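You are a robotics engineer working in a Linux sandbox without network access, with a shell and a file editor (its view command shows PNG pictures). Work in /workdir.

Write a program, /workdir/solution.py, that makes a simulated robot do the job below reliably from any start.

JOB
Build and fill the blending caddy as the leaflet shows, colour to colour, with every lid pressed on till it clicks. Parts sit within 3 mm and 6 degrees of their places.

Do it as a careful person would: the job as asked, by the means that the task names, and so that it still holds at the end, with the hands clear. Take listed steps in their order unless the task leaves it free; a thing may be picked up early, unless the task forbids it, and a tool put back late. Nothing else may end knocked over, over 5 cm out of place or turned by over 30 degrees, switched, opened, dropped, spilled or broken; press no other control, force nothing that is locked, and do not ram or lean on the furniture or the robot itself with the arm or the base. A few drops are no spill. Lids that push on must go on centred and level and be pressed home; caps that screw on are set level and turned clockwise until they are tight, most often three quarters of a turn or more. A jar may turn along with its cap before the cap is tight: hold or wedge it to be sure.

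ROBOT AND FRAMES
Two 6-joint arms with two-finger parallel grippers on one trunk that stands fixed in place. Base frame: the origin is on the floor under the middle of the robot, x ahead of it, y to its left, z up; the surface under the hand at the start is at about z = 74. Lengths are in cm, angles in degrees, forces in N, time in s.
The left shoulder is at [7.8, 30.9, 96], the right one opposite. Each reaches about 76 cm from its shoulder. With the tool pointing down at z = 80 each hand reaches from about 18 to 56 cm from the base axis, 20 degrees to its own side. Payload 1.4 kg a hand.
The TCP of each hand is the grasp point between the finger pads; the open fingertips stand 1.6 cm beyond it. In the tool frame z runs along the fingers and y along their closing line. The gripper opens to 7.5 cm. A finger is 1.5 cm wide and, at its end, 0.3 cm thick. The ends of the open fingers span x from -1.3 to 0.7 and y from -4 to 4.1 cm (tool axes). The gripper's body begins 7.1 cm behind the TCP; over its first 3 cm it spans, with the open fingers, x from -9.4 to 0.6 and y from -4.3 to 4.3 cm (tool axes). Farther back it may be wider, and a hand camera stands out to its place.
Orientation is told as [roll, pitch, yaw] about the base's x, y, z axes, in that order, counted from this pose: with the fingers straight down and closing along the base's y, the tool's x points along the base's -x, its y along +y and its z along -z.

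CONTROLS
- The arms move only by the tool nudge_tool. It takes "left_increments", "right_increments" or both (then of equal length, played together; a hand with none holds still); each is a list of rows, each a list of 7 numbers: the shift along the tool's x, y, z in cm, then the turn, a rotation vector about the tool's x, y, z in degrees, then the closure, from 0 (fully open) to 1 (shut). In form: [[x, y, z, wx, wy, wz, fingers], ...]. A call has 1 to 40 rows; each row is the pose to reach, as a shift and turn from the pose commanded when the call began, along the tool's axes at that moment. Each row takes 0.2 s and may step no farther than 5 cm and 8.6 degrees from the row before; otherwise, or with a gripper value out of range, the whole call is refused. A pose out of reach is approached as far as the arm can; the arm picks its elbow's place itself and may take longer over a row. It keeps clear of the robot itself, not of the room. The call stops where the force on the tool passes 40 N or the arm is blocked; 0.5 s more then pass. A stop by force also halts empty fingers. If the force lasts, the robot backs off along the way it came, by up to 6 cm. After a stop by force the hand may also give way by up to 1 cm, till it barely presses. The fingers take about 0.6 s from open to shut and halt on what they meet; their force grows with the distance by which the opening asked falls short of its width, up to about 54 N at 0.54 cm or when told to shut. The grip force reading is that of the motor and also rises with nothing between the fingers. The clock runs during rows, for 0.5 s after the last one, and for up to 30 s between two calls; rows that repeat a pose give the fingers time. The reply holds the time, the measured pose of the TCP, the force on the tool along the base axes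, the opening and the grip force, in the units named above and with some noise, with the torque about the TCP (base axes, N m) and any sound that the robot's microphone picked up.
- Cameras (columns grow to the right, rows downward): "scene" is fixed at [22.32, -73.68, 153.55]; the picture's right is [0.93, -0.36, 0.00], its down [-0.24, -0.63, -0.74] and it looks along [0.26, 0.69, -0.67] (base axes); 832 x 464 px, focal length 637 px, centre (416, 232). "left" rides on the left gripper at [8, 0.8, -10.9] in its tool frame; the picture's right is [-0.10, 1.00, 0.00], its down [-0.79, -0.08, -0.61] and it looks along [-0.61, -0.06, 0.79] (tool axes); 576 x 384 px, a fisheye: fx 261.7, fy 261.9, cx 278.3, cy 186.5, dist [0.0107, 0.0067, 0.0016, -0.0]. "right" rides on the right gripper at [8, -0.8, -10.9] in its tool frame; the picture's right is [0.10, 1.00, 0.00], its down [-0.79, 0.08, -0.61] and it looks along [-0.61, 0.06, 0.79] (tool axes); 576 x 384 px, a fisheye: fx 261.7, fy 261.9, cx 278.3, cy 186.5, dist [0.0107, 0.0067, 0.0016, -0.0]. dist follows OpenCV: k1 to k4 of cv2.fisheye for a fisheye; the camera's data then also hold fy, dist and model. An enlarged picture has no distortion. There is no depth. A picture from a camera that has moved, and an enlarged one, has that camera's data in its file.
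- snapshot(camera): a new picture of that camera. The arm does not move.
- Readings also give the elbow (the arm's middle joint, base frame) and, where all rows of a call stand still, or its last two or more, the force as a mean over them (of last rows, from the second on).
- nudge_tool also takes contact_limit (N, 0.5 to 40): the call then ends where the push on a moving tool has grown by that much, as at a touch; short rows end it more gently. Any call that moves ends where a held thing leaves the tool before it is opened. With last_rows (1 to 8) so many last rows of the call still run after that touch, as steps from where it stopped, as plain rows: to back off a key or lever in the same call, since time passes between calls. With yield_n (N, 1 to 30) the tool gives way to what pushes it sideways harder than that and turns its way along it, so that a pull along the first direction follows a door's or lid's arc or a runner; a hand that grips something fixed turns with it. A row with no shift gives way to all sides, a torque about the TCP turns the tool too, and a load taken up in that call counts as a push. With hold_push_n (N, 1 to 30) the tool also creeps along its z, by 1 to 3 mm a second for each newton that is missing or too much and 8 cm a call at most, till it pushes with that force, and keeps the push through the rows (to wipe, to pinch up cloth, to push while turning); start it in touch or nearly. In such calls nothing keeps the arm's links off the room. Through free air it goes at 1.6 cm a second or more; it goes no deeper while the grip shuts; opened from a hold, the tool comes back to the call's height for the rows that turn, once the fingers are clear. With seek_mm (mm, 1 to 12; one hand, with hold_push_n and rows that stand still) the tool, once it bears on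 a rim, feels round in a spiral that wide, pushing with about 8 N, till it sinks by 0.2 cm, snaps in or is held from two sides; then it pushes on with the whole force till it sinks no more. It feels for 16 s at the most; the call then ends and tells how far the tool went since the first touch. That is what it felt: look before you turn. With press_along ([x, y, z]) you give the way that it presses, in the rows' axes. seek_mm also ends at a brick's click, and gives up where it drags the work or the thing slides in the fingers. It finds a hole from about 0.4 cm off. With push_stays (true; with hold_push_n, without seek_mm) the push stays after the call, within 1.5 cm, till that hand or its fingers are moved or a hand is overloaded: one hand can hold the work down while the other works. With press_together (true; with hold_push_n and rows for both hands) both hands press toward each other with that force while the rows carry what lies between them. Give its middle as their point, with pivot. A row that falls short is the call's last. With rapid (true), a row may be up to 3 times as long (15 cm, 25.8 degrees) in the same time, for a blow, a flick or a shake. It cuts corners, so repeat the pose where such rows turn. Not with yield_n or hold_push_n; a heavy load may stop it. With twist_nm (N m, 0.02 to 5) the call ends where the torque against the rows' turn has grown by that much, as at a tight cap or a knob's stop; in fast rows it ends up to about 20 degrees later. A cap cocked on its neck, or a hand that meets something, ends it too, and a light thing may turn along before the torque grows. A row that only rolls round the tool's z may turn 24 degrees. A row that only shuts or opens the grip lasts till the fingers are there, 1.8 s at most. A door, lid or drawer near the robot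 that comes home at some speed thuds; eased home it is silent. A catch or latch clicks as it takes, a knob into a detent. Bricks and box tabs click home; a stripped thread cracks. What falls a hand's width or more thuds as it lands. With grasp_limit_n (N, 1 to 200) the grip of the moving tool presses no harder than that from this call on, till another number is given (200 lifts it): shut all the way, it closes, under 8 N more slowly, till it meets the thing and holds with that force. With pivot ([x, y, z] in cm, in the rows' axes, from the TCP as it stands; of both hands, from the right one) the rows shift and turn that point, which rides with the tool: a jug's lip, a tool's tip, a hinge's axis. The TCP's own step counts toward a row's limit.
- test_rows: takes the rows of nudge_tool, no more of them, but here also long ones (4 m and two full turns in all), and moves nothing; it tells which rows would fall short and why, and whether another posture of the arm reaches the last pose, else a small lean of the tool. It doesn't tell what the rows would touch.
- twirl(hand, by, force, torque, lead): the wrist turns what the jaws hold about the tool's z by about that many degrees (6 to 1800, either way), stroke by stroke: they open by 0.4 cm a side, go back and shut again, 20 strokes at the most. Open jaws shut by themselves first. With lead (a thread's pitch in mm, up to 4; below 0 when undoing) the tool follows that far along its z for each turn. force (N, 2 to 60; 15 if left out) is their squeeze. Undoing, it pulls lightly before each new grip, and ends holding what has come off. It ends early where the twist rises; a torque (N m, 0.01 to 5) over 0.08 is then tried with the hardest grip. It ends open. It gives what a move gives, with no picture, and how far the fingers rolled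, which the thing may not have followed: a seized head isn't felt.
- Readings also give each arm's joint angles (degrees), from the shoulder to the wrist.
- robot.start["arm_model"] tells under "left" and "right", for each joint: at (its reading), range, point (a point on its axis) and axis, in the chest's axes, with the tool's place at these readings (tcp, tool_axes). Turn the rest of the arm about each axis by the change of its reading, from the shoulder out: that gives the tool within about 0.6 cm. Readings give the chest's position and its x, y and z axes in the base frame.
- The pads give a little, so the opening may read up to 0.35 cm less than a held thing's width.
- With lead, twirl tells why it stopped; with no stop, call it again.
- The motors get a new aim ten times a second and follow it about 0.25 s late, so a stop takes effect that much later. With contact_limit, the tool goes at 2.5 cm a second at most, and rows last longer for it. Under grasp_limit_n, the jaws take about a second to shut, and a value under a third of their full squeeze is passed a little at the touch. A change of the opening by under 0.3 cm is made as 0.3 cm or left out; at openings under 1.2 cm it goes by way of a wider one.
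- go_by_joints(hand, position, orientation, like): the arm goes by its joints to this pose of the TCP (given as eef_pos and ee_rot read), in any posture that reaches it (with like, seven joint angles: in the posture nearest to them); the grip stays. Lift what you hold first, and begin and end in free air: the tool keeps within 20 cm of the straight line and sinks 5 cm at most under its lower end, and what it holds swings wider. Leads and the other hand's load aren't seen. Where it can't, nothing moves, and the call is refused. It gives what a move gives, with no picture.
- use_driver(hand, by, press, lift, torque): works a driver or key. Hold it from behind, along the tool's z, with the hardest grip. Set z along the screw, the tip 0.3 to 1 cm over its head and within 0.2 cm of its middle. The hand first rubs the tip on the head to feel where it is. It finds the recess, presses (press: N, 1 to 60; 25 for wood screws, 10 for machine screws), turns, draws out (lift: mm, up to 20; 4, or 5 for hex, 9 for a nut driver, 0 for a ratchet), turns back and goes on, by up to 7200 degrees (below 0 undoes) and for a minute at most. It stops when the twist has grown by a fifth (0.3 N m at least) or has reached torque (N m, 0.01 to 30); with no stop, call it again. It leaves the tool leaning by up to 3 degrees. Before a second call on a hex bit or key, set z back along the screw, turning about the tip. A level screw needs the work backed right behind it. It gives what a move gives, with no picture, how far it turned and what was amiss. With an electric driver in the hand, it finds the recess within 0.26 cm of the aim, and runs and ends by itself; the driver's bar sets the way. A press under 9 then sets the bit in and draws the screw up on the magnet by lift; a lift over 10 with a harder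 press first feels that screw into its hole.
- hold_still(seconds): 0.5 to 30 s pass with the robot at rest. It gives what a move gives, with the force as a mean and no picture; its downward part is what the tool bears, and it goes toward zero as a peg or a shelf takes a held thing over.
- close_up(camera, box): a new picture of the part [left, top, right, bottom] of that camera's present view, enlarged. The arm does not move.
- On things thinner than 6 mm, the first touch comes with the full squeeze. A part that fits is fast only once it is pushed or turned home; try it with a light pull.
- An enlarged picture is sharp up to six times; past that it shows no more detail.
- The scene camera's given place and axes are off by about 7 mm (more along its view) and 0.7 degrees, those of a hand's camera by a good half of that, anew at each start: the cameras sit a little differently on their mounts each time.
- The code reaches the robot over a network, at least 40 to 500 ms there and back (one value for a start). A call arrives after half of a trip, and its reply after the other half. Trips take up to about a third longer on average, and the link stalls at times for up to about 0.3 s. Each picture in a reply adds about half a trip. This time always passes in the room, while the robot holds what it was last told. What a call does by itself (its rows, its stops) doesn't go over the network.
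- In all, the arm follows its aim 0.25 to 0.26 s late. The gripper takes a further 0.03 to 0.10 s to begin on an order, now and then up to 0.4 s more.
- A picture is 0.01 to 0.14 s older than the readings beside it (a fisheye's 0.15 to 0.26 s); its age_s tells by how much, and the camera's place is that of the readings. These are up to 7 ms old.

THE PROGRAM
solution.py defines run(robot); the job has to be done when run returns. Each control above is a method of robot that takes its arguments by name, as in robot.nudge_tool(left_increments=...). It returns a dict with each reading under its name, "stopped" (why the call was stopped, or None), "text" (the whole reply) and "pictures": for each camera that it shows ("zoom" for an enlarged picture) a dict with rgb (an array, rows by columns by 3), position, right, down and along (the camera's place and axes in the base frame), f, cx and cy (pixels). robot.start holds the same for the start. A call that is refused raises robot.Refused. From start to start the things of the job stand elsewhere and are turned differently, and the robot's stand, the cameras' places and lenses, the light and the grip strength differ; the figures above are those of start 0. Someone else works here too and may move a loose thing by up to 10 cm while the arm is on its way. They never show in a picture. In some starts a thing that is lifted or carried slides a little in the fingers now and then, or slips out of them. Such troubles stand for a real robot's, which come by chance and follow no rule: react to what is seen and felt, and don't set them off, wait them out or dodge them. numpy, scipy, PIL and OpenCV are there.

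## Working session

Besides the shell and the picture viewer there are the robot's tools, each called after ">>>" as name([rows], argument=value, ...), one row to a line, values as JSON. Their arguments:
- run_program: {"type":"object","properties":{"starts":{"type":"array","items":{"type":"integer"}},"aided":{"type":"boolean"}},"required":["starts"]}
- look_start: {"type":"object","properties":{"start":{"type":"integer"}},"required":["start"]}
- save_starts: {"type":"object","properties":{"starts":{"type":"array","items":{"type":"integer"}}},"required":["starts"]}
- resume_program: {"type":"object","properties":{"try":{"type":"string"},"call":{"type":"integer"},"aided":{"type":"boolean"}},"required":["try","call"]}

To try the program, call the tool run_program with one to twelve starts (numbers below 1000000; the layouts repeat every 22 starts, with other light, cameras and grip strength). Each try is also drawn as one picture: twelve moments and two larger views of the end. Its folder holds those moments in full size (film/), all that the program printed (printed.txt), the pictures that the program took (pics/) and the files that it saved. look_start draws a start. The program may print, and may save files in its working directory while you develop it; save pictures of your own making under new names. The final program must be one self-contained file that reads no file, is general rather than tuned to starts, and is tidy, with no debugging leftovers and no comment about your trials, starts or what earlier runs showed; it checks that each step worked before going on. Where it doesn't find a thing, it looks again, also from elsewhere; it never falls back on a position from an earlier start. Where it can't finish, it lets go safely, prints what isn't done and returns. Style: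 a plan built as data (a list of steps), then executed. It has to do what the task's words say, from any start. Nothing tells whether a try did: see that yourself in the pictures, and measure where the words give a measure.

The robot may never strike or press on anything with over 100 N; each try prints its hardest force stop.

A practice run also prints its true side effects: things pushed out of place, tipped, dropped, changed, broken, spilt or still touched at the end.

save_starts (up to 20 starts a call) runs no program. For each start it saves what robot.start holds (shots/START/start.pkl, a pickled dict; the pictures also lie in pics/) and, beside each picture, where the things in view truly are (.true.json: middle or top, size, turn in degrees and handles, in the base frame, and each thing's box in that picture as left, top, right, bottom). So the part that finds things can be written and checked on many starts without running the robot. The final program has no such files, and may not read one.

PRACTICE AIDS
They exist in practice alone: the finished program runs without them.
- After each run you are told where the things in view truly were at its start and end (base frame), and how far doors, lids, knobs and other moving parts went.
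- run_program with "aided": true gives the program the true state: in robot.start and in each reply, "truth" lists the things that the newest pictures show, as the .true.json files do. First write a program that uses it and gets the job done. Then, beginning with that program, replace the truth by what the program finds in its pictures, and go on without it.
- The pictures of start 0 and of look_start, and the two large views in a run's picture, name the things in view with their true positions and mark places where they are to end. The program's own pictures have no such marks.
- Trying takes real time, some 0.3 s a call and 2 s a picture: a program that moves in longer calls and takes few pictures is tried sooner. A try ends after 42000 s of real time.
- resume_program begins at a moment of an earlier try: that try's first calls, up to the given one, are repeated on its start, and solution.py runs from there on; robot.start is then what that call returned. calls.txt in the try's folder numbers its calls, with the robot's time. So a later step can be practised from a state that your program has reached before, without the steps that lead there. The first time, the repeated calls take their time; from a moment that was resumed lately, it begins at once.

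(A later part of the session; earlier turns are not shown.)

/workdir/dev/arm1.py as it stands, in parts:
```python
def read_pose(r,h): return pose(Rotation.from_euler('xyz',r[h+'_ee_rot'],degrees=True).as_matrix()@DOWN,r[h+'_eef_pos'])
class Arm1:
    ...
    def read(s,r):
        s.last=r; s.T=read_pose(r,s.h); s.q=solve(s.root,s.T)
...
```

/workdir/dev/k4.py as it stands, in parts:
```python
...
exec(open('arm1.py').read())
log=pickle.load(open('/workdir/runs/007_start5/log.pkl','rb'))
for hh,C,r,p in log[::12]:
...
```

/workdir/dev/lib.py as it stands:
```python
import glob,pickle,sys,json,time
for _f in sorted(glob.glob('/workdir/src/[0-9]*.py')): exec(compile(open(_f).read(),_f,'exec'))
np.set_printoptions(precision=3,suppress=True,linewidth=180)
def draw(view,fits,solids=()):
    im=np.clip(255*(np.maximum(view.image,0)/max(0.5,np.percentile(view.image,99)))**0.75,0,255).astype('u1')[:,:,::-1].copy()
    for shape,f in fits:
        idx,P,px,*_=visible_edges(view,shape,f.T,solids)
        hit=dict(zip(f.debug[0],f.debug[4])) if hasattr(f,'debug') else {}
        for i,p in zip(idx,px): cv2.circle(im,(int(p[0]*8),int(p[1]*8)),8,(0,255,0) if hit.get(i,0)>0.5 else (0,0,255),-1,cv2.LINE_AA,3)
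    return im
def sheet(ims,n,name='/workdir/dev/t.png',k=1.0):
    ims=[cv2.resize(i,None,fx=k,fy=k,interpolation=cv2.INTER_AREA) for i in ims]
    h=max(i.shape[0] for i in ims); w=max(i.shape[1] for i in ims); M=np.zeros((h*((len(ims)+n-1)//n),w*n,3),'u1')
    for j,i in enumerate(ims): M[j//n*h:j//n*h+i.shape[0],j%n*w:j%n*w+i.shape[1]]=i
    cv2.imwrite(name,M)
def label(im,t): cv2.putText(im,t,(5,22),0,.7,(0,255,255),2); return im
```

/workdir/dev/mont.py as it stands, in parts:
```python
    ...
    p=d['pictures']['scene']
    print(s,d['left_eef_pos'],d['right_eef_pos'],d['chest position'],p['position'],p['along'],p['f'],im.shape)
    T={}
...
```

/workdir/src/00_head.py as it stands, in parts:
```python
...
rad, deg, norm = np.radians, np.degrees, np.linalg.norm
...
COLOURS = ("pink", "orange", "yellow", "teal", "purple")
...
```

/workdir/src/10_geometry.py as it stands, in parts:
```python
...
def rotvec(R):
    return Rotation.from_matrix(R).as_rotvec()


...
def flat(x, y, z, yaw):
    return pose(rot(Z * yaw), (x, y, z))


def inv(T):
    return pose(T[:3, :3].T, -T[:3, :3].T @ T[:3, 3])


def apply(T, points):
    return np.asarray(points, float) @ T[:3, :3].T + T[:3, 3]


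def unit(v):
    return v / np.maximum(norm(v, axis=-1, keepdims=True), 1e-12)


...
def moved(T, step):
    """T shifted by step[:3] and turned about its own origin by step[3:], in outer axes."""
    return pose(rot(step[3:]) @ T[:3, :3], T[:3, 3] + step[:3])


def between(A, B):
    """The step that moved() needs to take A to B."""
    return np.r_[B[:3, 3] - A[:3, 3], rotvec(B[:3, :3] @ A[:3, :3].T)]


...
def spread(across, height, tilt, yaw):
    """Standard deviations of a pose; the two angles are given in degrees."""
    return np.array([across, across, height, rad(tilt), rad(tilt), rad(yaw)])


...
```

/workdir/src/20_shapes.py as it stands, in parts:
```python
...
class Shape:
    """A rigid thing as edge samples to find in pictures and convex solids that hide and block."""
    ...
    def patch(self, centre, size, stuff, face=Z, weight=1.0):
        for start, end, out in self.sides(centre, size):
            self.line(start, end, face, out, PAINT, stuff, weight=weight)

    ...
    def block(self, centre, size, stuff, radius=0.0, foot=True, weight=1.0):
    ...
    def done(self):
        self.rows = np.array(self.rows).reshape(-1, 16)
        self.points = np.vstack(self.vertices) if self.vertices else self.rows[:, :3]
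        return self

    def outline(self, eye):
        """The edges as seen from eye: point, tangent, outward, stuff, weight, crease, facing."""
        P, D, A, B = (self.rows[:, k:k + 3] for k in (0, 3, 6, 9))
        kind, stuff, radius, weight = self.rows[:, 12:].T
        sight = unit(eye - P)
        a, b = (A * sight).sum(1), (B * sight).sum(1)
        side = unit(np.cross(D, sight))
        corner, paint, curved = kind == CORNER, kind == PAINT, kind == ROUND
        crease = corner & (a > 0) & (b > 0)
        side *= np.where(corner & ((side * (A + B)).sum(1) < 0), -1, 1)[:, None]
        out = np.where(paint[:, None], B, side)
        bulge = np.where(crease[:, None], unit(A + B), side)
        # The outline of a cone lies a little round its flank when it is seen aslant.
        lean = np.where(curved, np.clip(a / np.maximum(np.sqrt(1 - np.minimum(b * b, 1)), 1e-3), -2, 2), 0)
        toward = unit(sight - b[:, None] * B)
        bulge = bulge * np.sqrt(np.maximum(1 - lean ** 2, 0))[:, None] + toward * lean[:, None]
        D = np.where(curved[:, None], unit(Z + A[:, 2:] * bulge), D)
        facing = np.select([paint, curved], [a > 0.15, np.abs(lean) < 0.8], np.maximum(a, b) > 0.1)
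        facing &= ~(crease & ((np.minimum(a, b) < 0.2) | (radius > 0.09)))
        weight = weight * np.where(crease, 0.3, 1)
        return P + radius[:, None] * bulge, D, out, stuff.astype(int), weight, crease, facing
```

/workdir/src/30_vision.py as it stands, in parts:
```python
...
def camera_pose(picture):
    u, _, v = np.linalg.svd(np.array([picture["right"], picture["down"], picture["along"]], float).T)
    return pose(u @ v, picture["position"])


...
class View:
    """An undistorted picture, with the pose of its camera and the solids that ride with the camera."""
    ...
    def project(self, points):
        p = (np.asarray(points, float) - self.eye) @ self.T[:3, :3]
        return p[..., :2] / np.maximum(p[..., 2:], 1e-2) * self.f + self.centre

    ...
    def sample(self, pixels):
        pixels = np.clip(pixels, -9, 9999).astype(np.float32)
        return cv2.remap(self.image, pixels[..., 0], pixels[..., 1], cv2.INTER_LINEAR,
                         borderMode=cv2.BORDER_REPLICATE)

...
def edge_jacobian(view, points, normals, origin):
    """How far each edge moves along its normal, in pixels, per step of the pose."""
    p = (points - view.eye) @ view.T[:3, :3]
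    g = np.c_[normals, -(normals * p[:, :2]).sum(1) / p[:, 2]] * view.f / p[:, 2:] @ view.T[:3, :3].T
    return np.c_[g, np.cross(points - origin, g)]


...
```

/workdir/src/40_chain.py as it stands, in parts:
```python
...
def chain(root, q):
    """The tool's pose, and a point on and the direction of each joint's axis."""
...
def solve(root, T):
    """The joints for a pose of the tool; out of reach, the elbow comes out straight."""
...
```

>>> run_program(starts=[5])

```text
start 5: the program ran to its end; ended at 199 s after 95 calls; force stops 0; side effects: none; picture: runs/010_start5/film.png
truly, at the start (base frame, cm): caddy base middle [39.7, 11.2, 75.0], turned -86.0 degrees; pink ink cube middle [31.9, 32.1, 75.9], turned -50.0 degrees; pink mini blender middle [45.8, -28.2, 80.0], turned -105.0 degrees; orange ink cube middle [26.3, 43.6, 75.9], turned 69.0 degrees; orange mini blender middle [49.4, -14.9, 80.0], turned -105.0 degrees; yellow ink cube middle [39.6, 35.1, 75.9], turned 71.0 degrees; yellow mini blender middle [44.6, -32.7, 80.0], turned -105.0 degrees; teal ink cube middle [36.6, 51.5, 75.9], turned 101.0 degrees; teal mini blender middle [48.2, -19.3, 80.0], turned -105.0 degrees; purple ink cube middle [35.6, 40.8, 75.9], turned 63.0 degrees; purple mini blender middle [47.0, -23.8, 80.0], turned -105.0 degrees; wooden upright middle [39.9, -15.6, 79.3], turned -105.0 degrees; wooden upright middle [36.8, -27.2, 79.3], turned -105.0 degrees; tool rail middle [30.3, -19.2, 76.2], turned -105.0 degrees; pink lid middle [50.3, 31.6, 75.4], turned -147.0 degrees; orange lid middle [42.5, 27.9, 75.4], turned 84.0 degrees
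truly, at the end (base frame, cm): caddy base middle [39.7, 11.2, 75.0], turned -86.0 degrees; pink ink cube middle [31.9, 32.1, 75.9], turned -50.0 degrees; pink mini blender middle [45.8, -28.2, 80.0], turned -105.0 degrees; orange ink cube middle [26.3, 43.6, 75.9], turned 69.0 degrees; orange mini blender middle [49.4, -14.9, 80.0], turned -105.0 degrees; yellow ink cube middle [39.6, 35.1, 75.9], turned 71.0 degrees; yellow mini blender middle [44.6, -32.7, 80.0], turned -105.0 degrees; teal ink cube middle [36.6, 51.5, 75.9], turned 101.0 degrees; teal mini blender middle [48.2, -19.3, 80.0], turned -105.0 degrees; purple ink cube middle [35.6, 40.8, 75.9], turned 63.0 degrees; purple mini blender middle [47.0, -23.8, 80.0], turned -105.0 degrees; wooden upright middle [39.9, -15.6, 79.3], turned -105.0 degrees; wooden upright middle [36.8, -27.2, 79.3], turned -105.0 degrees; tool rail middle [30.3, -19.2, 76.2], turned -105.0 degrees; pink lid middle [50.3, 31.6, 75.4], turned -147.0 degrees; orange lid middle [42.5, 27.9, 75.4], turned 84.0 degrees
]
74.5 [42.07 -2.9  78.46] [-0.12  3.87  2.04 -5.9   0.2   0.47] [-0.43, -0.02, 1.02] 144.9 [-0.03, 0.02, 0.04]
74.75 [42.2  -3.   78.61] [-0.14  3.63  2.25 -5.57  0.19  0.46] [-1.31, 0.7, 0.34] 146.6 [0.01, -0.01, 0.03]
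75 [42.23 -2.99 78.66] [-0.17  3.37  2.28 -5.34  0.18  0.43] [-0.52, 0.41, -0.38] 148.4 [-0.02, -0.02, 0.04]
75.25 [42.2  -2.98 78.8 ] [-0.15  3.18  2.37 -5.34  0.19  0.44] [-0.8, 0.74, -0.58] 150.1 [-0.05, -0.04, 0.04]
75.5 [42.13 -2.95 78.94] [-0.12  3.    2.45 -5.45  0.18  0.37] [1.16, -1.21, -0.83] 151.8 [-0.04, 0.0, 0.07]
76 [42.12 -2.89 79.33] [-0.16  3.05  2.08 -5.03  0.19  0.43] [1.09, -1.05, -1.0] 153.6 [0.0, -0.04, 0.05]
77 [42.12 -2.89 80.28] [-0.16  2.69  2.65 -5.33  0.19  0.43] [1.08, -0.94, -0.93] 155.3 [-0.02, 0.0, 0.02]
80 [39.85 -0.98 84.01] [ 0.02  3.2   3.58 -6.71 -0.21 -0.48] [-0.34, 0.2, 0.61] 164.5 [-0.02, 0.02, 0.01]
77 [39.82 -1.   80.84] [ 0.07  3.74  2.25 -6.02 -0.2  -0.43] [-0.65, 0.63, 0.63] 166.6 [-0.01, 0.06, -0.03]
76 [39.87 -0.98 79.87] [ 0.01  3.92  2.   -5.96 -0.2  -0.49] [-0.59, 0.27, 0.76] 168.4 [0.01, 0.06, 0.0]
75.75 [39.9  -1.01 79.73] [ 0.01  4.07  1.99 -6.   -0.21 -0.48] [-0.2, 0.42, 0.67] 170.1 [0.01, -0.01, 0.0]
75.5 [39.85 -1.06 79.48] [ 0.11  4.04  2.07 -6.13 -0.2  -0.49] [-1.14, 1.13, 0.83] 171.9 [-0.02, 0.05, -0.04]
75.25 [39.88 -1.1  79.24] [ 0.11  4.2   1.78 -5.82 -0.23 -0.39] [-0.3, 0.26, 0.89] 173.6 [-0.01, 0.0, 0.0]
75 [39.91 -1.08 78.93] [ 0.08  4.08  1.88 -5.88 -0.21 -0.42] [-0.12, 0.47, 1.01] 175.3 [0.0, 0.04, -0.04]
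74.75 [39.96 -1.1  78.68] [ 0.06  4.01  2.01 -5.95 -0.21 -0.44] [-0.03, 0.4, 0.74] 177.0 [0.01, 0.02, -0.04]
74.5 [39.95 -1.   78.44] [-0.04  4.35  1.39 -5.57 -0.23 -0.44] [-0.15, 0.19, 0.81] 178.8 [0.01, -0.02, -0.02]
74.5 [39.94 -0.99 78.42] [-0.04  4.26  1.5  -5.7  -0.21 -0.44] [-0.18, 0.28, 0.89] 180.5 [-0.01, 0.02, -0.03]
74.75 [39.95 -1.11 78.5 ] [ 0.07  4.04  1.51 -5.28 -0.24 -0.43] [-0.96, 0.67, 0.29] 182.2 [0.0, -0.04, -0.05]
75 [39.94 -1.11 78.55] [ 0.08  3.72  1.62 -5.17 -0.23 -0.42] [-1.02, 0.74, -0.5] 183.9 [0.01, 0.04, -0.03]
75.25 [39.97 -1.13 78.78] [ 0.08  3.47  2.04 -5.44 -0.21 -0.42] [-0.66, 0.53, -0.76] 185.7 [-0.06, -0.02, -0.02]
75.5 [39.91 -1.09 78.84] [ 0.09  3.32  1.86 -5.21 -0.2  -0.41] [0.49, -0.43, -0.92] 187.4 [-0.04, -0.03, -0.03]
76 [39.98 -1.03 79.39] [-0.02  3.24  2.13 -5.4  -0.2  -0.42] [0.99, -0.97, -1.12] 189.2 [0.0, -0.02, -0.01]
77 [39.96 -1.03 80.3 ] [-0.    2.9   2.52 -5.55 -0.18 -0.4 ] [0.32, -0.19, -1.04] 190.9 [-0.03, 0.01, 0.04]
```

```bash
cd /workdir; sed -n 7,44p runs/010_start5/printed.txt | cut -c1-150; cd dev; python - <<'E'
from lib import *
o=pickle.load(open('../runs/010_start5/log.pkl','rb'))
for i,(a,q,r) in enumerate(o['logL']):
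    t=r['text']; 
    if 'command' in t or 'short' in t or 'set' in t: print(i,t[:300].replace('\n','|'))
E
```

```text
80 [23.83 -1.93 80.03] [ 0.07  0.4  -0.61  0.31 -0.3  -0.23] [-0.39, 0.05, 0.41] 61.5 [0.01, 0.05, -0.02]
77 [23.94 -2.03 77.17] [-0.01  0.22  0.06 -0.28 -0.3  -0.21] [-0.53, 0.7, 0.5] 63.6 [-0.01, 0.04, 0.0]
76 [23.89 -2.08 76.16] [ 0.09  0.35 -0.17  0.03 -0.3  -0.11] [0.01, 0.35, 0.72] 65.4 [0.01, 0.02, -0.03]
75.75 [23.91 -2.05 75.85] [ 0.04  0.13  0.03 -0.16 -0.3  -0.16] [-0.34, 0.61, 0.79] 67.1 [0.02, 0.05, 0.02]
75.5 [23.89 -2.04 75.77] [ 0.06  0.47 -0.12 -0.25 -0.3  -0.14] [-0.44, 0.88, 4.67] 68.8 [-0.02, 0.0, -0.04]
75.25 [23.92 -2.   75.73] [-0.01  0.7   0.01 -0.71 -0.3  -0.11] [-0.23, -0.48, 9.11] 70.5 [-0.07, -0.05, -0.04]
75 [23.88 -2.01 75.67] [ 0.05  0.89  0.16 -1.15 -0.3  -0.15] [-0.5, 0.63, 12.94] 72.3 [-0.1, -0.05, 0.01]
74.75 [23.89 -2.   75.63] [ 0.02  1.01  0.48 -1.78 -0.3  -0.08] [-0.22, 0.13, 17.2] 74.0 [-0.14, -0.09, -0.02]
74.5 [23.86 -1.96 75.58] [ 0.03  1.28  0.49 -2.17 -0.3  -0.07] [0.25, -1.07, 22.0] 75.7 [-0.13, -0.12, -0.01]
74.5 [23.86 -1.96 75.58] [ 0.03  1.28  0.49 -2.17 -0.3  -0.07] [0.22, -0.29, 21.93] 77.5 [-0.14, -0.12, -0.03]
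74.75 [23.84 -2.01 75.63] [ 0.1   1.03  0.43 -1.76 -0.3  -0.1 ] [-0.13, -0.19, 17.47] 79.2 [-0.11, -0.07, -0.03]
75 [23.89 -2.03 75.68] [ 0.05  0.69  0.52 -1.51 -0.3  -0.15] [0.16, -1.03, 13.94] 80.9 [-0.08, -0.03, 0.01]
75.25 [23.92 -2.02 75.72] [ 0.    0.65  0.07 -0.72 -0.3  -0.1 ] [0.88, -2.44, 11.39] 82.7 [-0.09, 0.0, -0.06]
75.5 [23.93 -2.03 75.77] [-0.    0.45 -0.09 -0.26 -0.3  -0.1 ] [0.07, -2.33, 6.8] 84.4 [-0.02, -0.02, -0.04]
76 [23.95 -2.02 75.86] [-0.04 -0.08 -0.22  0.4  -0.3  -0.14] [0.41, -1.44, -0.11] 86.1 [-0.05, -0.03, 0.01]
77 [23.92 -2.04 76.78] [ 0.02 -0.26 -0.11  0.38 -0.3  -0.18] [0.27, -0.19, -1.03] 87.8 [-0.01, -0.02, 0.01]
80 [25.8  -5.91 80.18] [ 0.03  0.44 -0.3  -0.19 -0.41 -0.35] [-0.09, 0.15, 0.61] 96.5 [-0.01, 0.03, -0.01]
77 [25.89 -5.99 78.28] [-0.02  1.48  0.77 -2.38 -0.38 -0.37] None 97.8 [0.0, 0.06, -0.05]
76 [25.89 -5.98 78.24] [ 0.    2.8   0.98 -3.81 -0.31 -0.28] None 98.7 [-0.03, 0.03, 0.01]
75.75 [25.88 -5.97 78.23] [ 0.01  3.13  1.03 -4.19 -0.31 -0.28] [0.15, -0.04, 0.72] 100.5 [-0.01, 0.04, -0.02]
75.5 [25.88 -5.94 78.18] [-0.04  3.35  1.17 -4.65 -0.38 -0.39] [-0.12, -0.27, 0.67] 102.2 [0.0, 0.03, -0.02]
75.25 [25.88 -5.93 78.18] [-0.05  3.7   1.23 -5.05 -0.38 -0.4 ] [0.03, 0.21, 0.7] 103.9 [0.02, 0.02, 0.01]
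75 [25.87 -5.92 78.17] [-0.04  4.04  1.25 -5.42 -0.38 -0.4 ] [-0.08, 0.11, 0.46] 105.7 [0.03, 0.05, -0.01]
74.75 [25.87 -5.91 78.16] [-0.05  4.38  1.29 -5.8  -0.38 -0.4 ] [0.01, 0.16, 0.41] 107.4 [0.0, 0.05, -0.05]
74.5 [25.87 -5.91 78.15] [-0.05  4.7   1.36 -6.19 -0.38 -0.4 ] None 108.5 [0.04, 0.02, 0.02]
74.5 [25.87 -5.91 78.15] [-0.05  4.7   1.36 -6.19 -0.38 -0.4 ] [0.01, -0.05, 0.46] 110.3 [0.04, 0.03, 0.01]
74.75 [25.92 -6.05 78.28] [-0.    4.41  1.55 -5.9  -0.34 -0.31] [-0.32, 0.26, -0.35] 112.1 [-0.01, 0.02, -0.02]
75 [25.96 -5.97 78.35] [-0.09  4.18  1.49 -5.7  -0.31 -0.27] [0.06, -0.69, -1.0] 113.8 [-0.02, 0.01, -0.02]
75.25 [25.94 -6.01 78.64] [-0.04  4.14  1.67 -5.82 -0.31 -0.32] [0.24, -0.45, -1.12] 115.5 [0.01, 0.06, 0.0]
75.5 [25.94 -5.96 78.87] [-0.06  4.08  1.71 -5.9  -0.28 -0.32] [0.17, -0.13, -1.11] 117.2 [0.0, -0.01, -0.06]
76 [25.93 -6.03 79.43] [-0.01  4.02  1.96 -6.01 -0.31 -0.3 ] [0.08, -0.13, -1.1] 119.0 [0.02, -0.03, 0.0]
77 [25.88 -5.95 80.36] [ 0.01  3.87  2.02 -5.99 -0.28 -0.35] [-0.04, -0.11, -1.26] 120.7 [-0.01, 0.01, -0.01]
80 [41.88 -2.68 83.27] [-0.15  2.16  3.57 -6.32  0.21  0.44] [2.49, -1.96, -0.34] 128.9 [-0.01, 0.01, 0.05]
77 [41.99 -2.88 80.87] [-0.07  3.38  2.72 -6.09  0.19  0.42] [-0.06, -0.12, 0.72] 131.1 [0.0, 0.0, 0.06]
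76 [42.05 -2.84 79.9 ] [-0.15  3.49  2.6  -6.19  0.2   0.44] [-0.17, 0.36, 0.71] 132.8 [0.01, 0.02, 0.02]
75.75 [42.1  -2.89 79.69] [-0.15  3.51  2.67 -6.17  0.19  0.44] [-0.84, 0.56, 0.82] 134.5 [0.0, 0.02, -0.05]
75.5 [42.09 -2.83 79.4 ] [-0.19  3.67  2.27 -5.93  0.18  0.4 ] [-0.13, 0.07, 0.54] 136.3 [-0.02, 0.05, 0.05]
75.25 [42.06 -2.87 79.15] [-0.13  3.72  2.18 -5.89  0.2   0.46] [-0.18, -0.14, 0.59] 138.0 [0.02, 0.02, 0.01]
20 t: 97.8|left_eef_pos: [25.89, -5.99, 78.28]|left_ee_rot: [0.1, -14.6, 9.6]|left_wrist_force: [-0.6, 0.5, 0.7]|left_wrist_torque: [0.0, 0.06, -0.05]|left_finger_gap: 0.0|left_grasp_force: 38.2|left_joint angles: [61.0, 40.3, 0.0, 95.3, 39.6, 103.8, 70.1]|left_elbow: [15.21, 13.29, 116.09]|left hand o
21 t: 98.7|left_eef_pos: [25.89, -5.98, 78.24]|left_ee_rot: [0.0, -14.7, 9.7]|left_wrist_force: [-0.1, -0.4, 1.0]|left_wrist_torque: [-0.03, 0.03, 0.01]|left_finger_gap: 0.0|left_grasp_force: 38.2|left_joint angles: [61.0, 40.3, 0.0, 95.4, 39.4, 103.8, 70.1]|left_elbow: [15.21, 13.29, 116.09]|left hand
24 t: 103.9|left_eef_pos: [25.88, -5.93, 78.18]|left_ee_rot: [0.1, -14.6, 9.6]|left_wrist_force: [0.1, 0.3, 0.7]|left_mean force: [0.03, 0.21, 0.7]|left_wrist_torque: [0.02, 0.02, 0.01]|left_finger_gap: 0.0|left_grasp_force: 38.0|left_joint angles: [61.0, 40.3, 0.0, 95.4, 39.4, 103.8, 70.1]|left_elbow:
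27 t: 108.5|left_eef_pos: [25.87, -5.91, 78.15]|left_ee_rot: [0.1, -14.6, 9.6]|left_wrist_force: [-0.1, 0.4, 0.8]|left_wrist_torque: [0.04, 0.02, 0.02]|left_finger_gap: 0.0|left_grasp_force: 39.2|left_joint angles: [61.0, 40.3, 0.0, 95.4, 39.4, 103.8, 70.1]|left_elbow: [15.21, 13.29, 116.09]|left hand 
```

```bash
cd /workdir/dev; python - <<'E'
from lib import *
o=pickle.load(open('../runs/010_start5/log.pkl','rb'))
for i in (20,21,22,27,37,38): print(i,o['logL'][i][2]['text'].split('left_elbow')[1].split('right_eef')[0][:600].replace('\n','|'))
ims=[p[0]['rgb'][:,:,::-1] for p in o['photos']]
ims=[np.clip(255*(i/255.)**0.55,0,255).astype('u1') for i in ims]
sheet(ims,3,k=.9)
E
```

```text
20 : [15.21, 13.29, 116.09]|left hand out of reach, approached as far as the arm can: row 3 (row 3: the arm would meet the robot's body; short by 1.1 cm and 0.0 degrees)|
21 : [15.21, 13.29, 116.09]|left hand out of reach, approached as far as the arm can: row 1 (row 1: the arm would meet the robot's body; short by 1.1 cm and 0.0 degrees)|
22 : [15.21, 13.29, 116.09]|
27 : [15.21, 13.29, 116.09]|left hand out of reach, approached as far as the arm can: row 2 (row 2: the arm would meet the robot's body; short by 0.3 cm and 0.0 degrees)|
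37 : [23.1, 14.32, 111.72]|
38 : [23.4, 14.09, 111.3]|
```

View /workdir/dev/t.png

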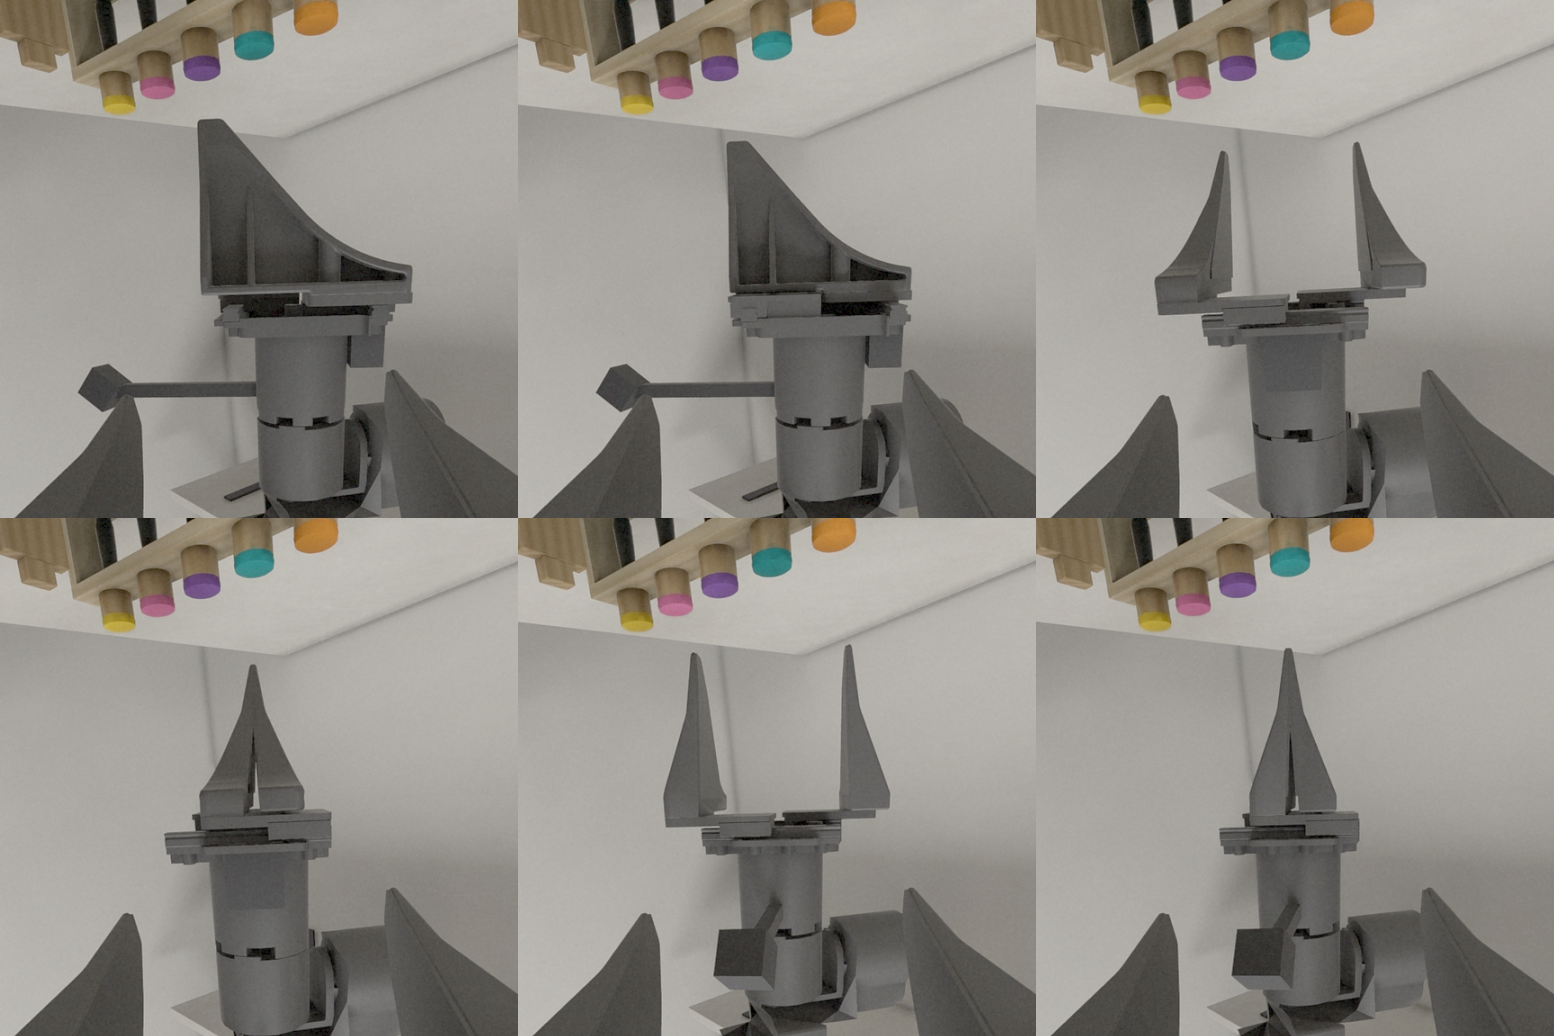

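```bash
cd /workdir; sed -i 's/np.maximum(a, b) > 0.1)/np.maximum(a, b) > 0)/' src/20_shapes.py; cd dev; cat > c3.py <<'E'
from lib import *
exec(open('arm1.py').read())
def base_shape():
    s=Shape(0.3)
    s.block((0,0,-1),(25.2,13,2),'any',foot=False,weight=.3)
    for k,c in enumerate(COLOURS):
        s.patch(((k-2)*4.2,-2.9,0),(3.43,3.43),'dark'); s.patch(((k-2)*4.2,-5.54,.03),(3,1.2),c)
    for k in(-1,1): s.patch((k*11.2,3.3,0),(1.085,4.485),'dark')
    return s.done()
BASE=base_shape()
log=pickle.load(open('/workdir/runs/007_start5/log.pkl','rb')); res=pickle.load(open('c1.pkl','rb'))
B=flat(39.7,11.2,76,rad(-86)); cal={}
for h in('left','right'):
    root=np.array([6,30 if h=='left' else -30,96.]); D=[]
    for (hh,C,r,p),(_,_,T0,Tc,obs,qq,f,c) in zip(log,res):
        if hh!=h or qq<.9: continue
        v=View(p,Tc); f=fit(v,BASE,B,spread(.1,.1,.3,.3),search=False)
        T=read_pose(r,h); D.append((solve(root,T),inv(T)@camera_pose(p),inv(Tc)@f.T,f.share))
    print(np.array([d[3] for d in D]))
    def F(x):
        out=[]
        for q,M,S,_ in D:
            E=between(B,chain(root,q+x[:6])[0]@moved(M,x[6:12])@S); out.append(np.r_[E[:3]/.07,E[3:]/.004])
        return np.r_[np.ravel(out),x[:6]/.04,x[6:9]/.4,x[9:]/.006]
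    o=least_squares(F,np.zeros(12)); x=o.x; print(h,deg(x[:6]),x[6:9],deg(x[9:]),o.fun[:-12].reshape(-1,6).std(0),np.mean([d[1] for d in D],0)[:3,3]); cal[h]=x
pickle.dump(cal,open('cal5.pkl','wb'))
E
python c3.py; cat > g1.py <<'E'
from lib import *
cal=pickle.load(open('cal5.pkl','rb')); o=pickle.load(open('../runs/010_start5/log.pkl','rb'))
RT={'left':np.array([6,30,96.]),'right':np.array([6,-30,96.])}
def true(h,T): return chain(RT[h],solve(RT[h],T)+cal[h][:6])[0]
ims=[]
for i,ax,off in ((1,0,0),(5,1,0.),(4,1,0.)):
    p,TR,TL,g=o['photos'][i]; cam=true('left',TL)@moved(inv(TL)@camera_pose(p),cal['left'][6:]); v=View(p,inv(true('right',TR))@cam,np.ones(3)); print(v.eye)
    k=30; u=np.arange(-11*k,11*k)/k; z=np.arange(-19*k,3*k)/k; U,Zz=np.meshgrid(u,z); P=np.zeros(U.shape+(3,)); P[...,ax]=U; P[...,2]=Zz; P[...,1-ax]=off
    im=np.clip(255*(v.sample(v.project(P))/.7)**.55,0,255).astype('u1')[:,:,::-1].copy()
    for a in range(0,22,1):
        c=(0,0,255) if a==11 else (0,160,0); im[::3,a*k]=c; c=(0,0,255) if a==19 else (0,160,0); im[a*k,::3]=c
        if a%2: cv2.putText(im,str(a-11),(a*k-8,14),0,.45,(255,0,0),1); cv2.putText(im,str(a-19),(2,a*k+5),0,.45,(255,0,0),1)
    ims.append(im)
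sheet(ims,3)
E
python g1.py
```

```text
[0.906 0.967 0.971 0.956 0.975 0.954 0.866 0.887 0.87  0.975 0.954 0.981 0.975 0.911 0.99  1.    0.767 0.947 0.892 0.857 0.952 0.995 0.931 0.919 0.778 0.95  0.993 0.941 0.9
 0.991]
left [ 0.392  0.44  -0.156  0.217  0.031 -0.205] [-0.275 -0.279 -0.01 ] [-0.24   0.079  0.042] [0.88  1.267 0.812 0.608 0.778 0.617] [  8.031   0.774 -10.923]
[0.946 0.99  0.827 0.891 0.879 0.746 0.982 0.989 0.998 0.991 0.868 0.979 0.857 0.992 0.867 0.781 0.977 0.717 0.851 0.966 0.819 0.995 0.897 0.976 0.889]
right [ 1.092 -1.511  2.854 -3.205  0.567 -0.282] [ 0.522 -0.213  0.142] [ 0.016 -0.008  0.024] [1.732 2.32  1.93  1.251 0.478 0.81 ] [  7.96   -0.791 -10.891]
[-2.558 29.92  -6.171]
[27.895  1.248 -6.204]
[27.94   1.211 -6.206]
```

View /workdir/dev/t.png

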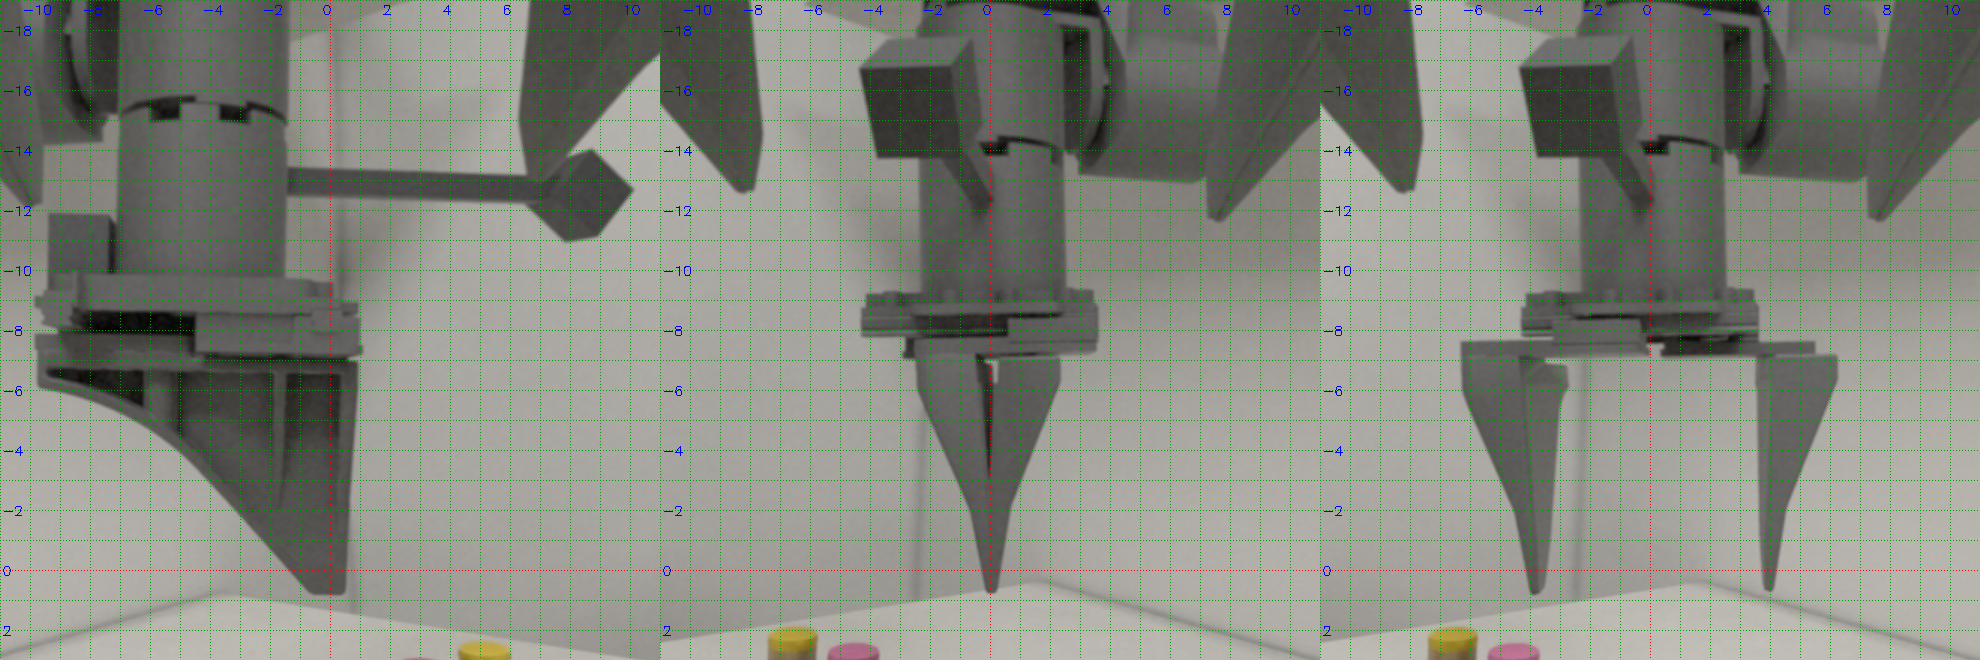

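```bash
cd /workdir/dev; cat > g2.py <<'E'
from lib import *
exec(open('arm1.py').read())
cal=pickle.load(open('cal5.pkl','rb')); log=pickle.load(open('../runs/008_start5/log.pkl','rb'))
ims=[]
for i in (34,38,39,0,4,5):
    h,_,r,p=log[i]; M=moved(inv(read_pose(r,h))@camera_pose(p),cal[h][6:]); v=View(p,M,np.ones(3)); g=r[h+'_finger_gap']/2
    im=np.clip(255*(p['rgb']/255.)**.5,0,255).astype('u1')[:,:,::-1].copy()
    for s in(-1,1):
        for L in ([(.65,0,-6),(.65,0,1.6),(-.55,0,1.6),(-4.8,0,-3.3)],[(.65,2.35,-5.2),(.65,.65,-1.2),(.65,.2,1.6),(.65,0,1.6)]):
            P=(np.array(L)+[0,g,0])*[1,s,1]; cv2.polylines(im,[(v.project(P)*8).astype('i4')],False,(0,0,255),1,cv2.LINE_AA,3)
    ims.append(im)
sheet(ims,3)
E
python g2.py
```

```text
(no output)
```

View /workdir/dev/t.png

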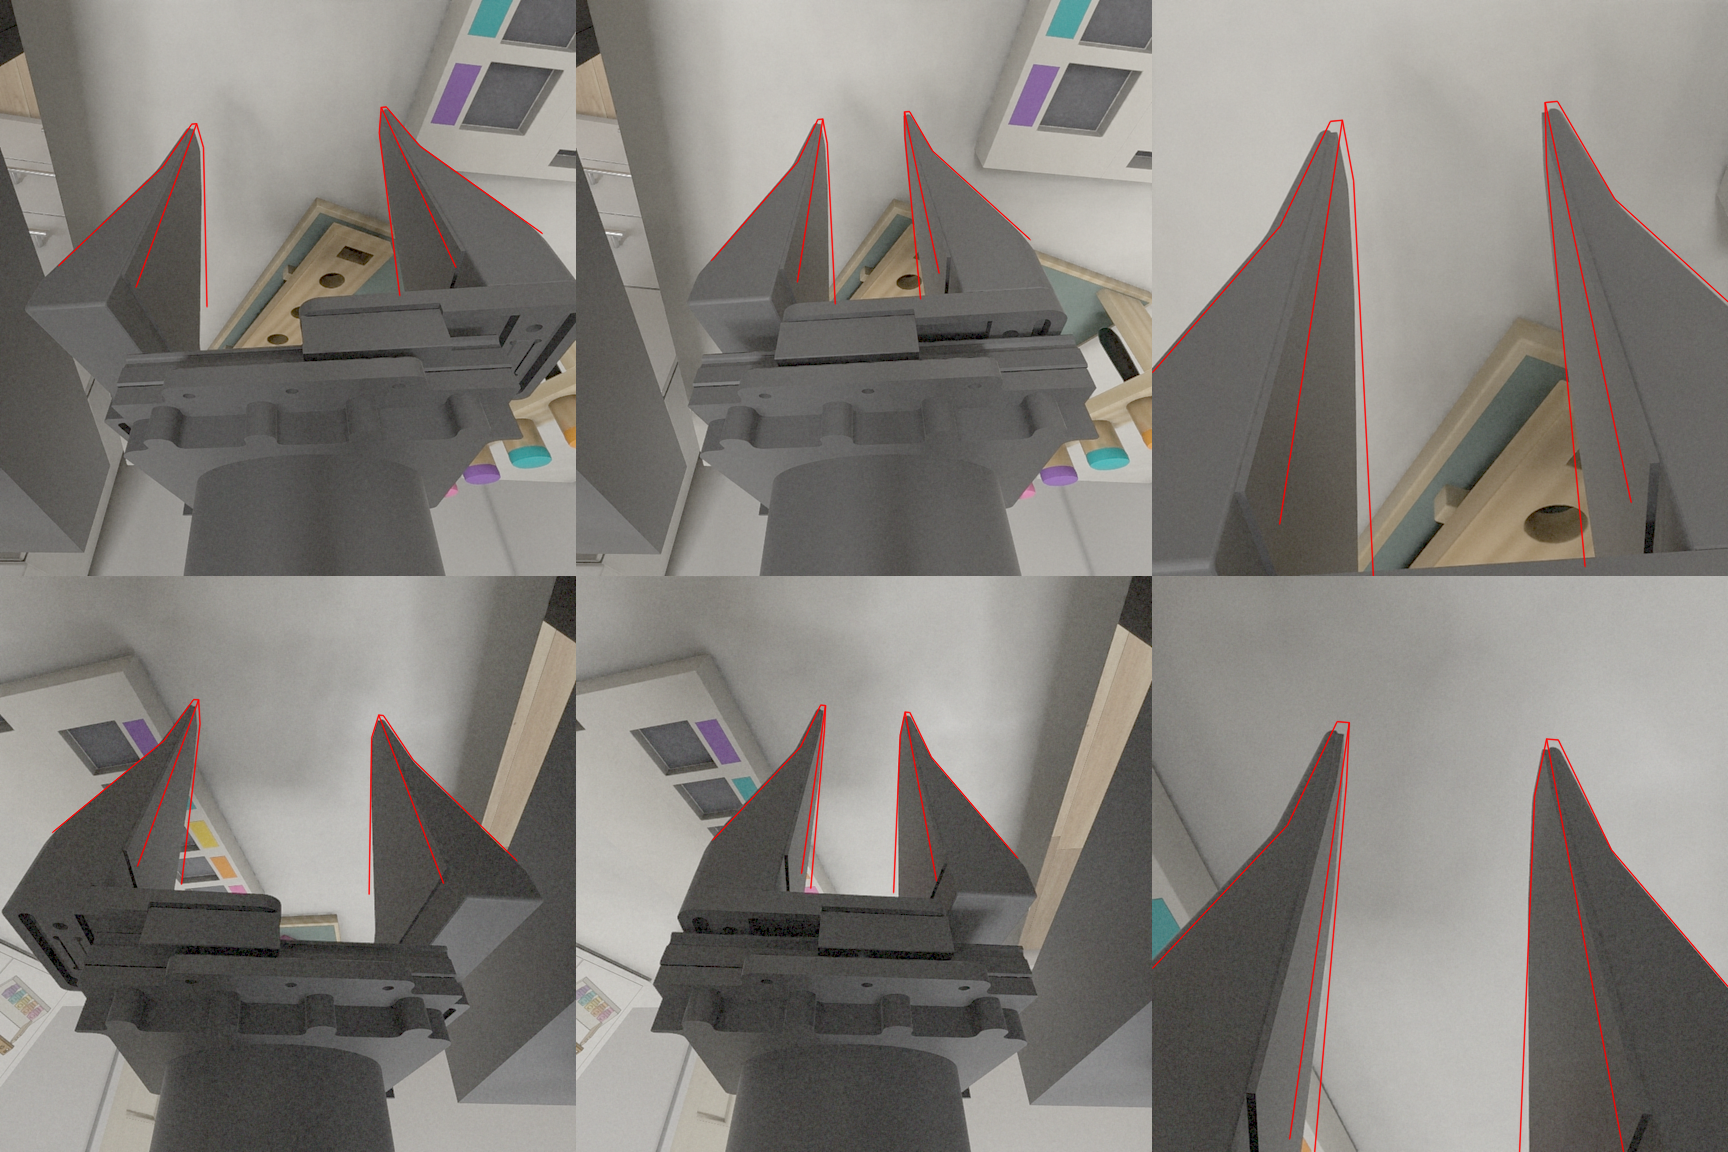

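```bash
cd /workdir/dev; cat > g3.py <<'E'
from lib import *
exec(open('arm1.py').read())
cal=pickle.load(open('cal5.pkl','rb')); log=pickle.load(open('../runs/008_start5/log.pkl','rb'))
def fingers(g,p):
    s=Shape(0.12); face=unit(X-Z)
    for m in(np.array([1,1,1]),np.array([1,-1,1])):
        P=lambda *a:(np.array(a)+Y*g/2)*m
        L=[(P(p['ax'],p['ay'],-4.6),P(p['bx'],p['by'],-1.5),Y*m),(P(p['cx'],p['cy'],-.9),P(.65,p['dy'],1.35),Y*m),(P(p['ex'],p['ey'],1.3),P(p['fx'],p['fy'],-2.6),-Y*m)]
        for a,b,o in L:
            for t in (np.arange(20)+.5)/20: s.add(a+t*(b-a),unit(b-a),face,o,PAINT,'dark')
        for y in (.06,.1,.14): s.add(P(.6,y,p['tz']),Y,face,Z,PAINT,'dark',weight=3)
    return s.done()
p=dict(ax=.65,ay=2.1,bx=.65,by=.78,cx=.65,cy=.6,dy=.24,ex=-.8,ey=0.02,fx=-4.2,fy=.2,tz=1.55)
L=[]
for i in (34,35,36,37,38,39,0,1,2,3,4,5):
    h,_,r,pic=log[i]; M=moved(inv(read_pose(r,h))@camera_pose(pic),cal[h][6:]); L.append((h,View(pic,M,np.ones(3)*.5),r[h+'_finger_gap']))
x=np.zeros(12)
for it in range(6):
    n=len(p); A=np.diag(np.r_[np.ones(n)*30,[25,25,25,4e4,4e4,4e4]*2]); b=-A@np.r_[np.zeros(n),x]; out=[]
    for h,v,g in L:
        k=0 if h=='left' else 6; T=moved(np.eye(4),x[k:k+6]); s=fingers(g,p); f=fit(v,s,T,spread(.1,.1,.1,.1),search=it<2); out.append((s,f))
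        i,m,nr,W,_=f.debug; P0=s.rows[i,:3]; P=apply(T,P0); J=edge_jacobian(v,P,nr,T[:3,3]); r=((m-v.project(P))*nr).sum(1)
        K=np.zeros((len(i),n+12)); K[:,n+k:n+k+6]=J
        K[:,:n]=np.array([(J[:,:3]*((fingers(g,{**p,a:p[a]+1e-6}).rows[i,:3]-P0)/1e-6)).sum(1) for a in p]).T
        A+=(K*W[:,None]).T@K; b+=K.T@(r*W)
    d=np.linalg.solve(A,b); p={a:v+e for (a,v),e in zip(p.items(),d)}; x+=d[n:]
print({k:round(float(v),3) for k,v in p.items()},x[:3],deg(x[3:6]),x[6:9],deg(x[9:]))
for (s,f),(h,v,g) in zip(out,L):
    f=fit(v,s,np.eye(4),spread(.4,.4,.3,.3)); print(h,g,round(f.share,2),apply(f.T,[0,0,1]),deg(rotvec(f.T[:3,:3])))
E
python g3.py
```

```text
{'ax': 0.696, 'ay': 2.062, 'bx': 0.657, 'by': 0.795, 'cx': 0.619, 'cy': 0.699, 'dy': 0.269, 'ex': -0.52, 'ey': -0.025, 'fx': -3.749, 'fy': 0.118, 'tz': 1.342} [-0.02  -0.07   0.074] [-0.032  0.237 -0.471] [-0.106 -0.062  0.198] [ 0.079 -0.248 -0.27 ]
left 7.49 0.97 [-0.007 -0.058  1.091] [ 0.104  0.139 -0.1  ]
left 7.49 0.8 [-0.004 -0.058  1.136] [0.016 0.022 0.029]
left 5.3 0.97 [-0.031 -0.052  1.102] [ 0.056  0.057 -0.227]
left 5.3 0.74 [-0.011 -0.058  1.069] [ 0.075  0.079 -0.159]
left 3.31 0.98 [-0.059 -0.068  1.139] [ 0.066  0.117 -0.236]
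left 3.31 0.87 [-0.043 -0.076  1.102] [ 0.106  0.164 -0.151]
right 7.49 0.97 [-0.106 -0.054  1.11 ] [ 0.18  -0.202 -0.089]
right 7.49 0.74 [-0.102 -0.034  1.134] [0.024 0.004 0.045]
right 5.3 1.0 [-0.082 -0.071  1.109] [ 0.115 -0.241 -0.141]
right 5.3 0.84 [-0.079 -0.076  1.141] [ 0.169 -0.117 -0.099]
right 3.31 1.0 [-0.098 -0.053  1.172] [ 0.07  -0.239 -0.151]
right 3.31 0.87 [-0.1   -0.06   1.208] [ 0.111 -0.183 -0.153]
```

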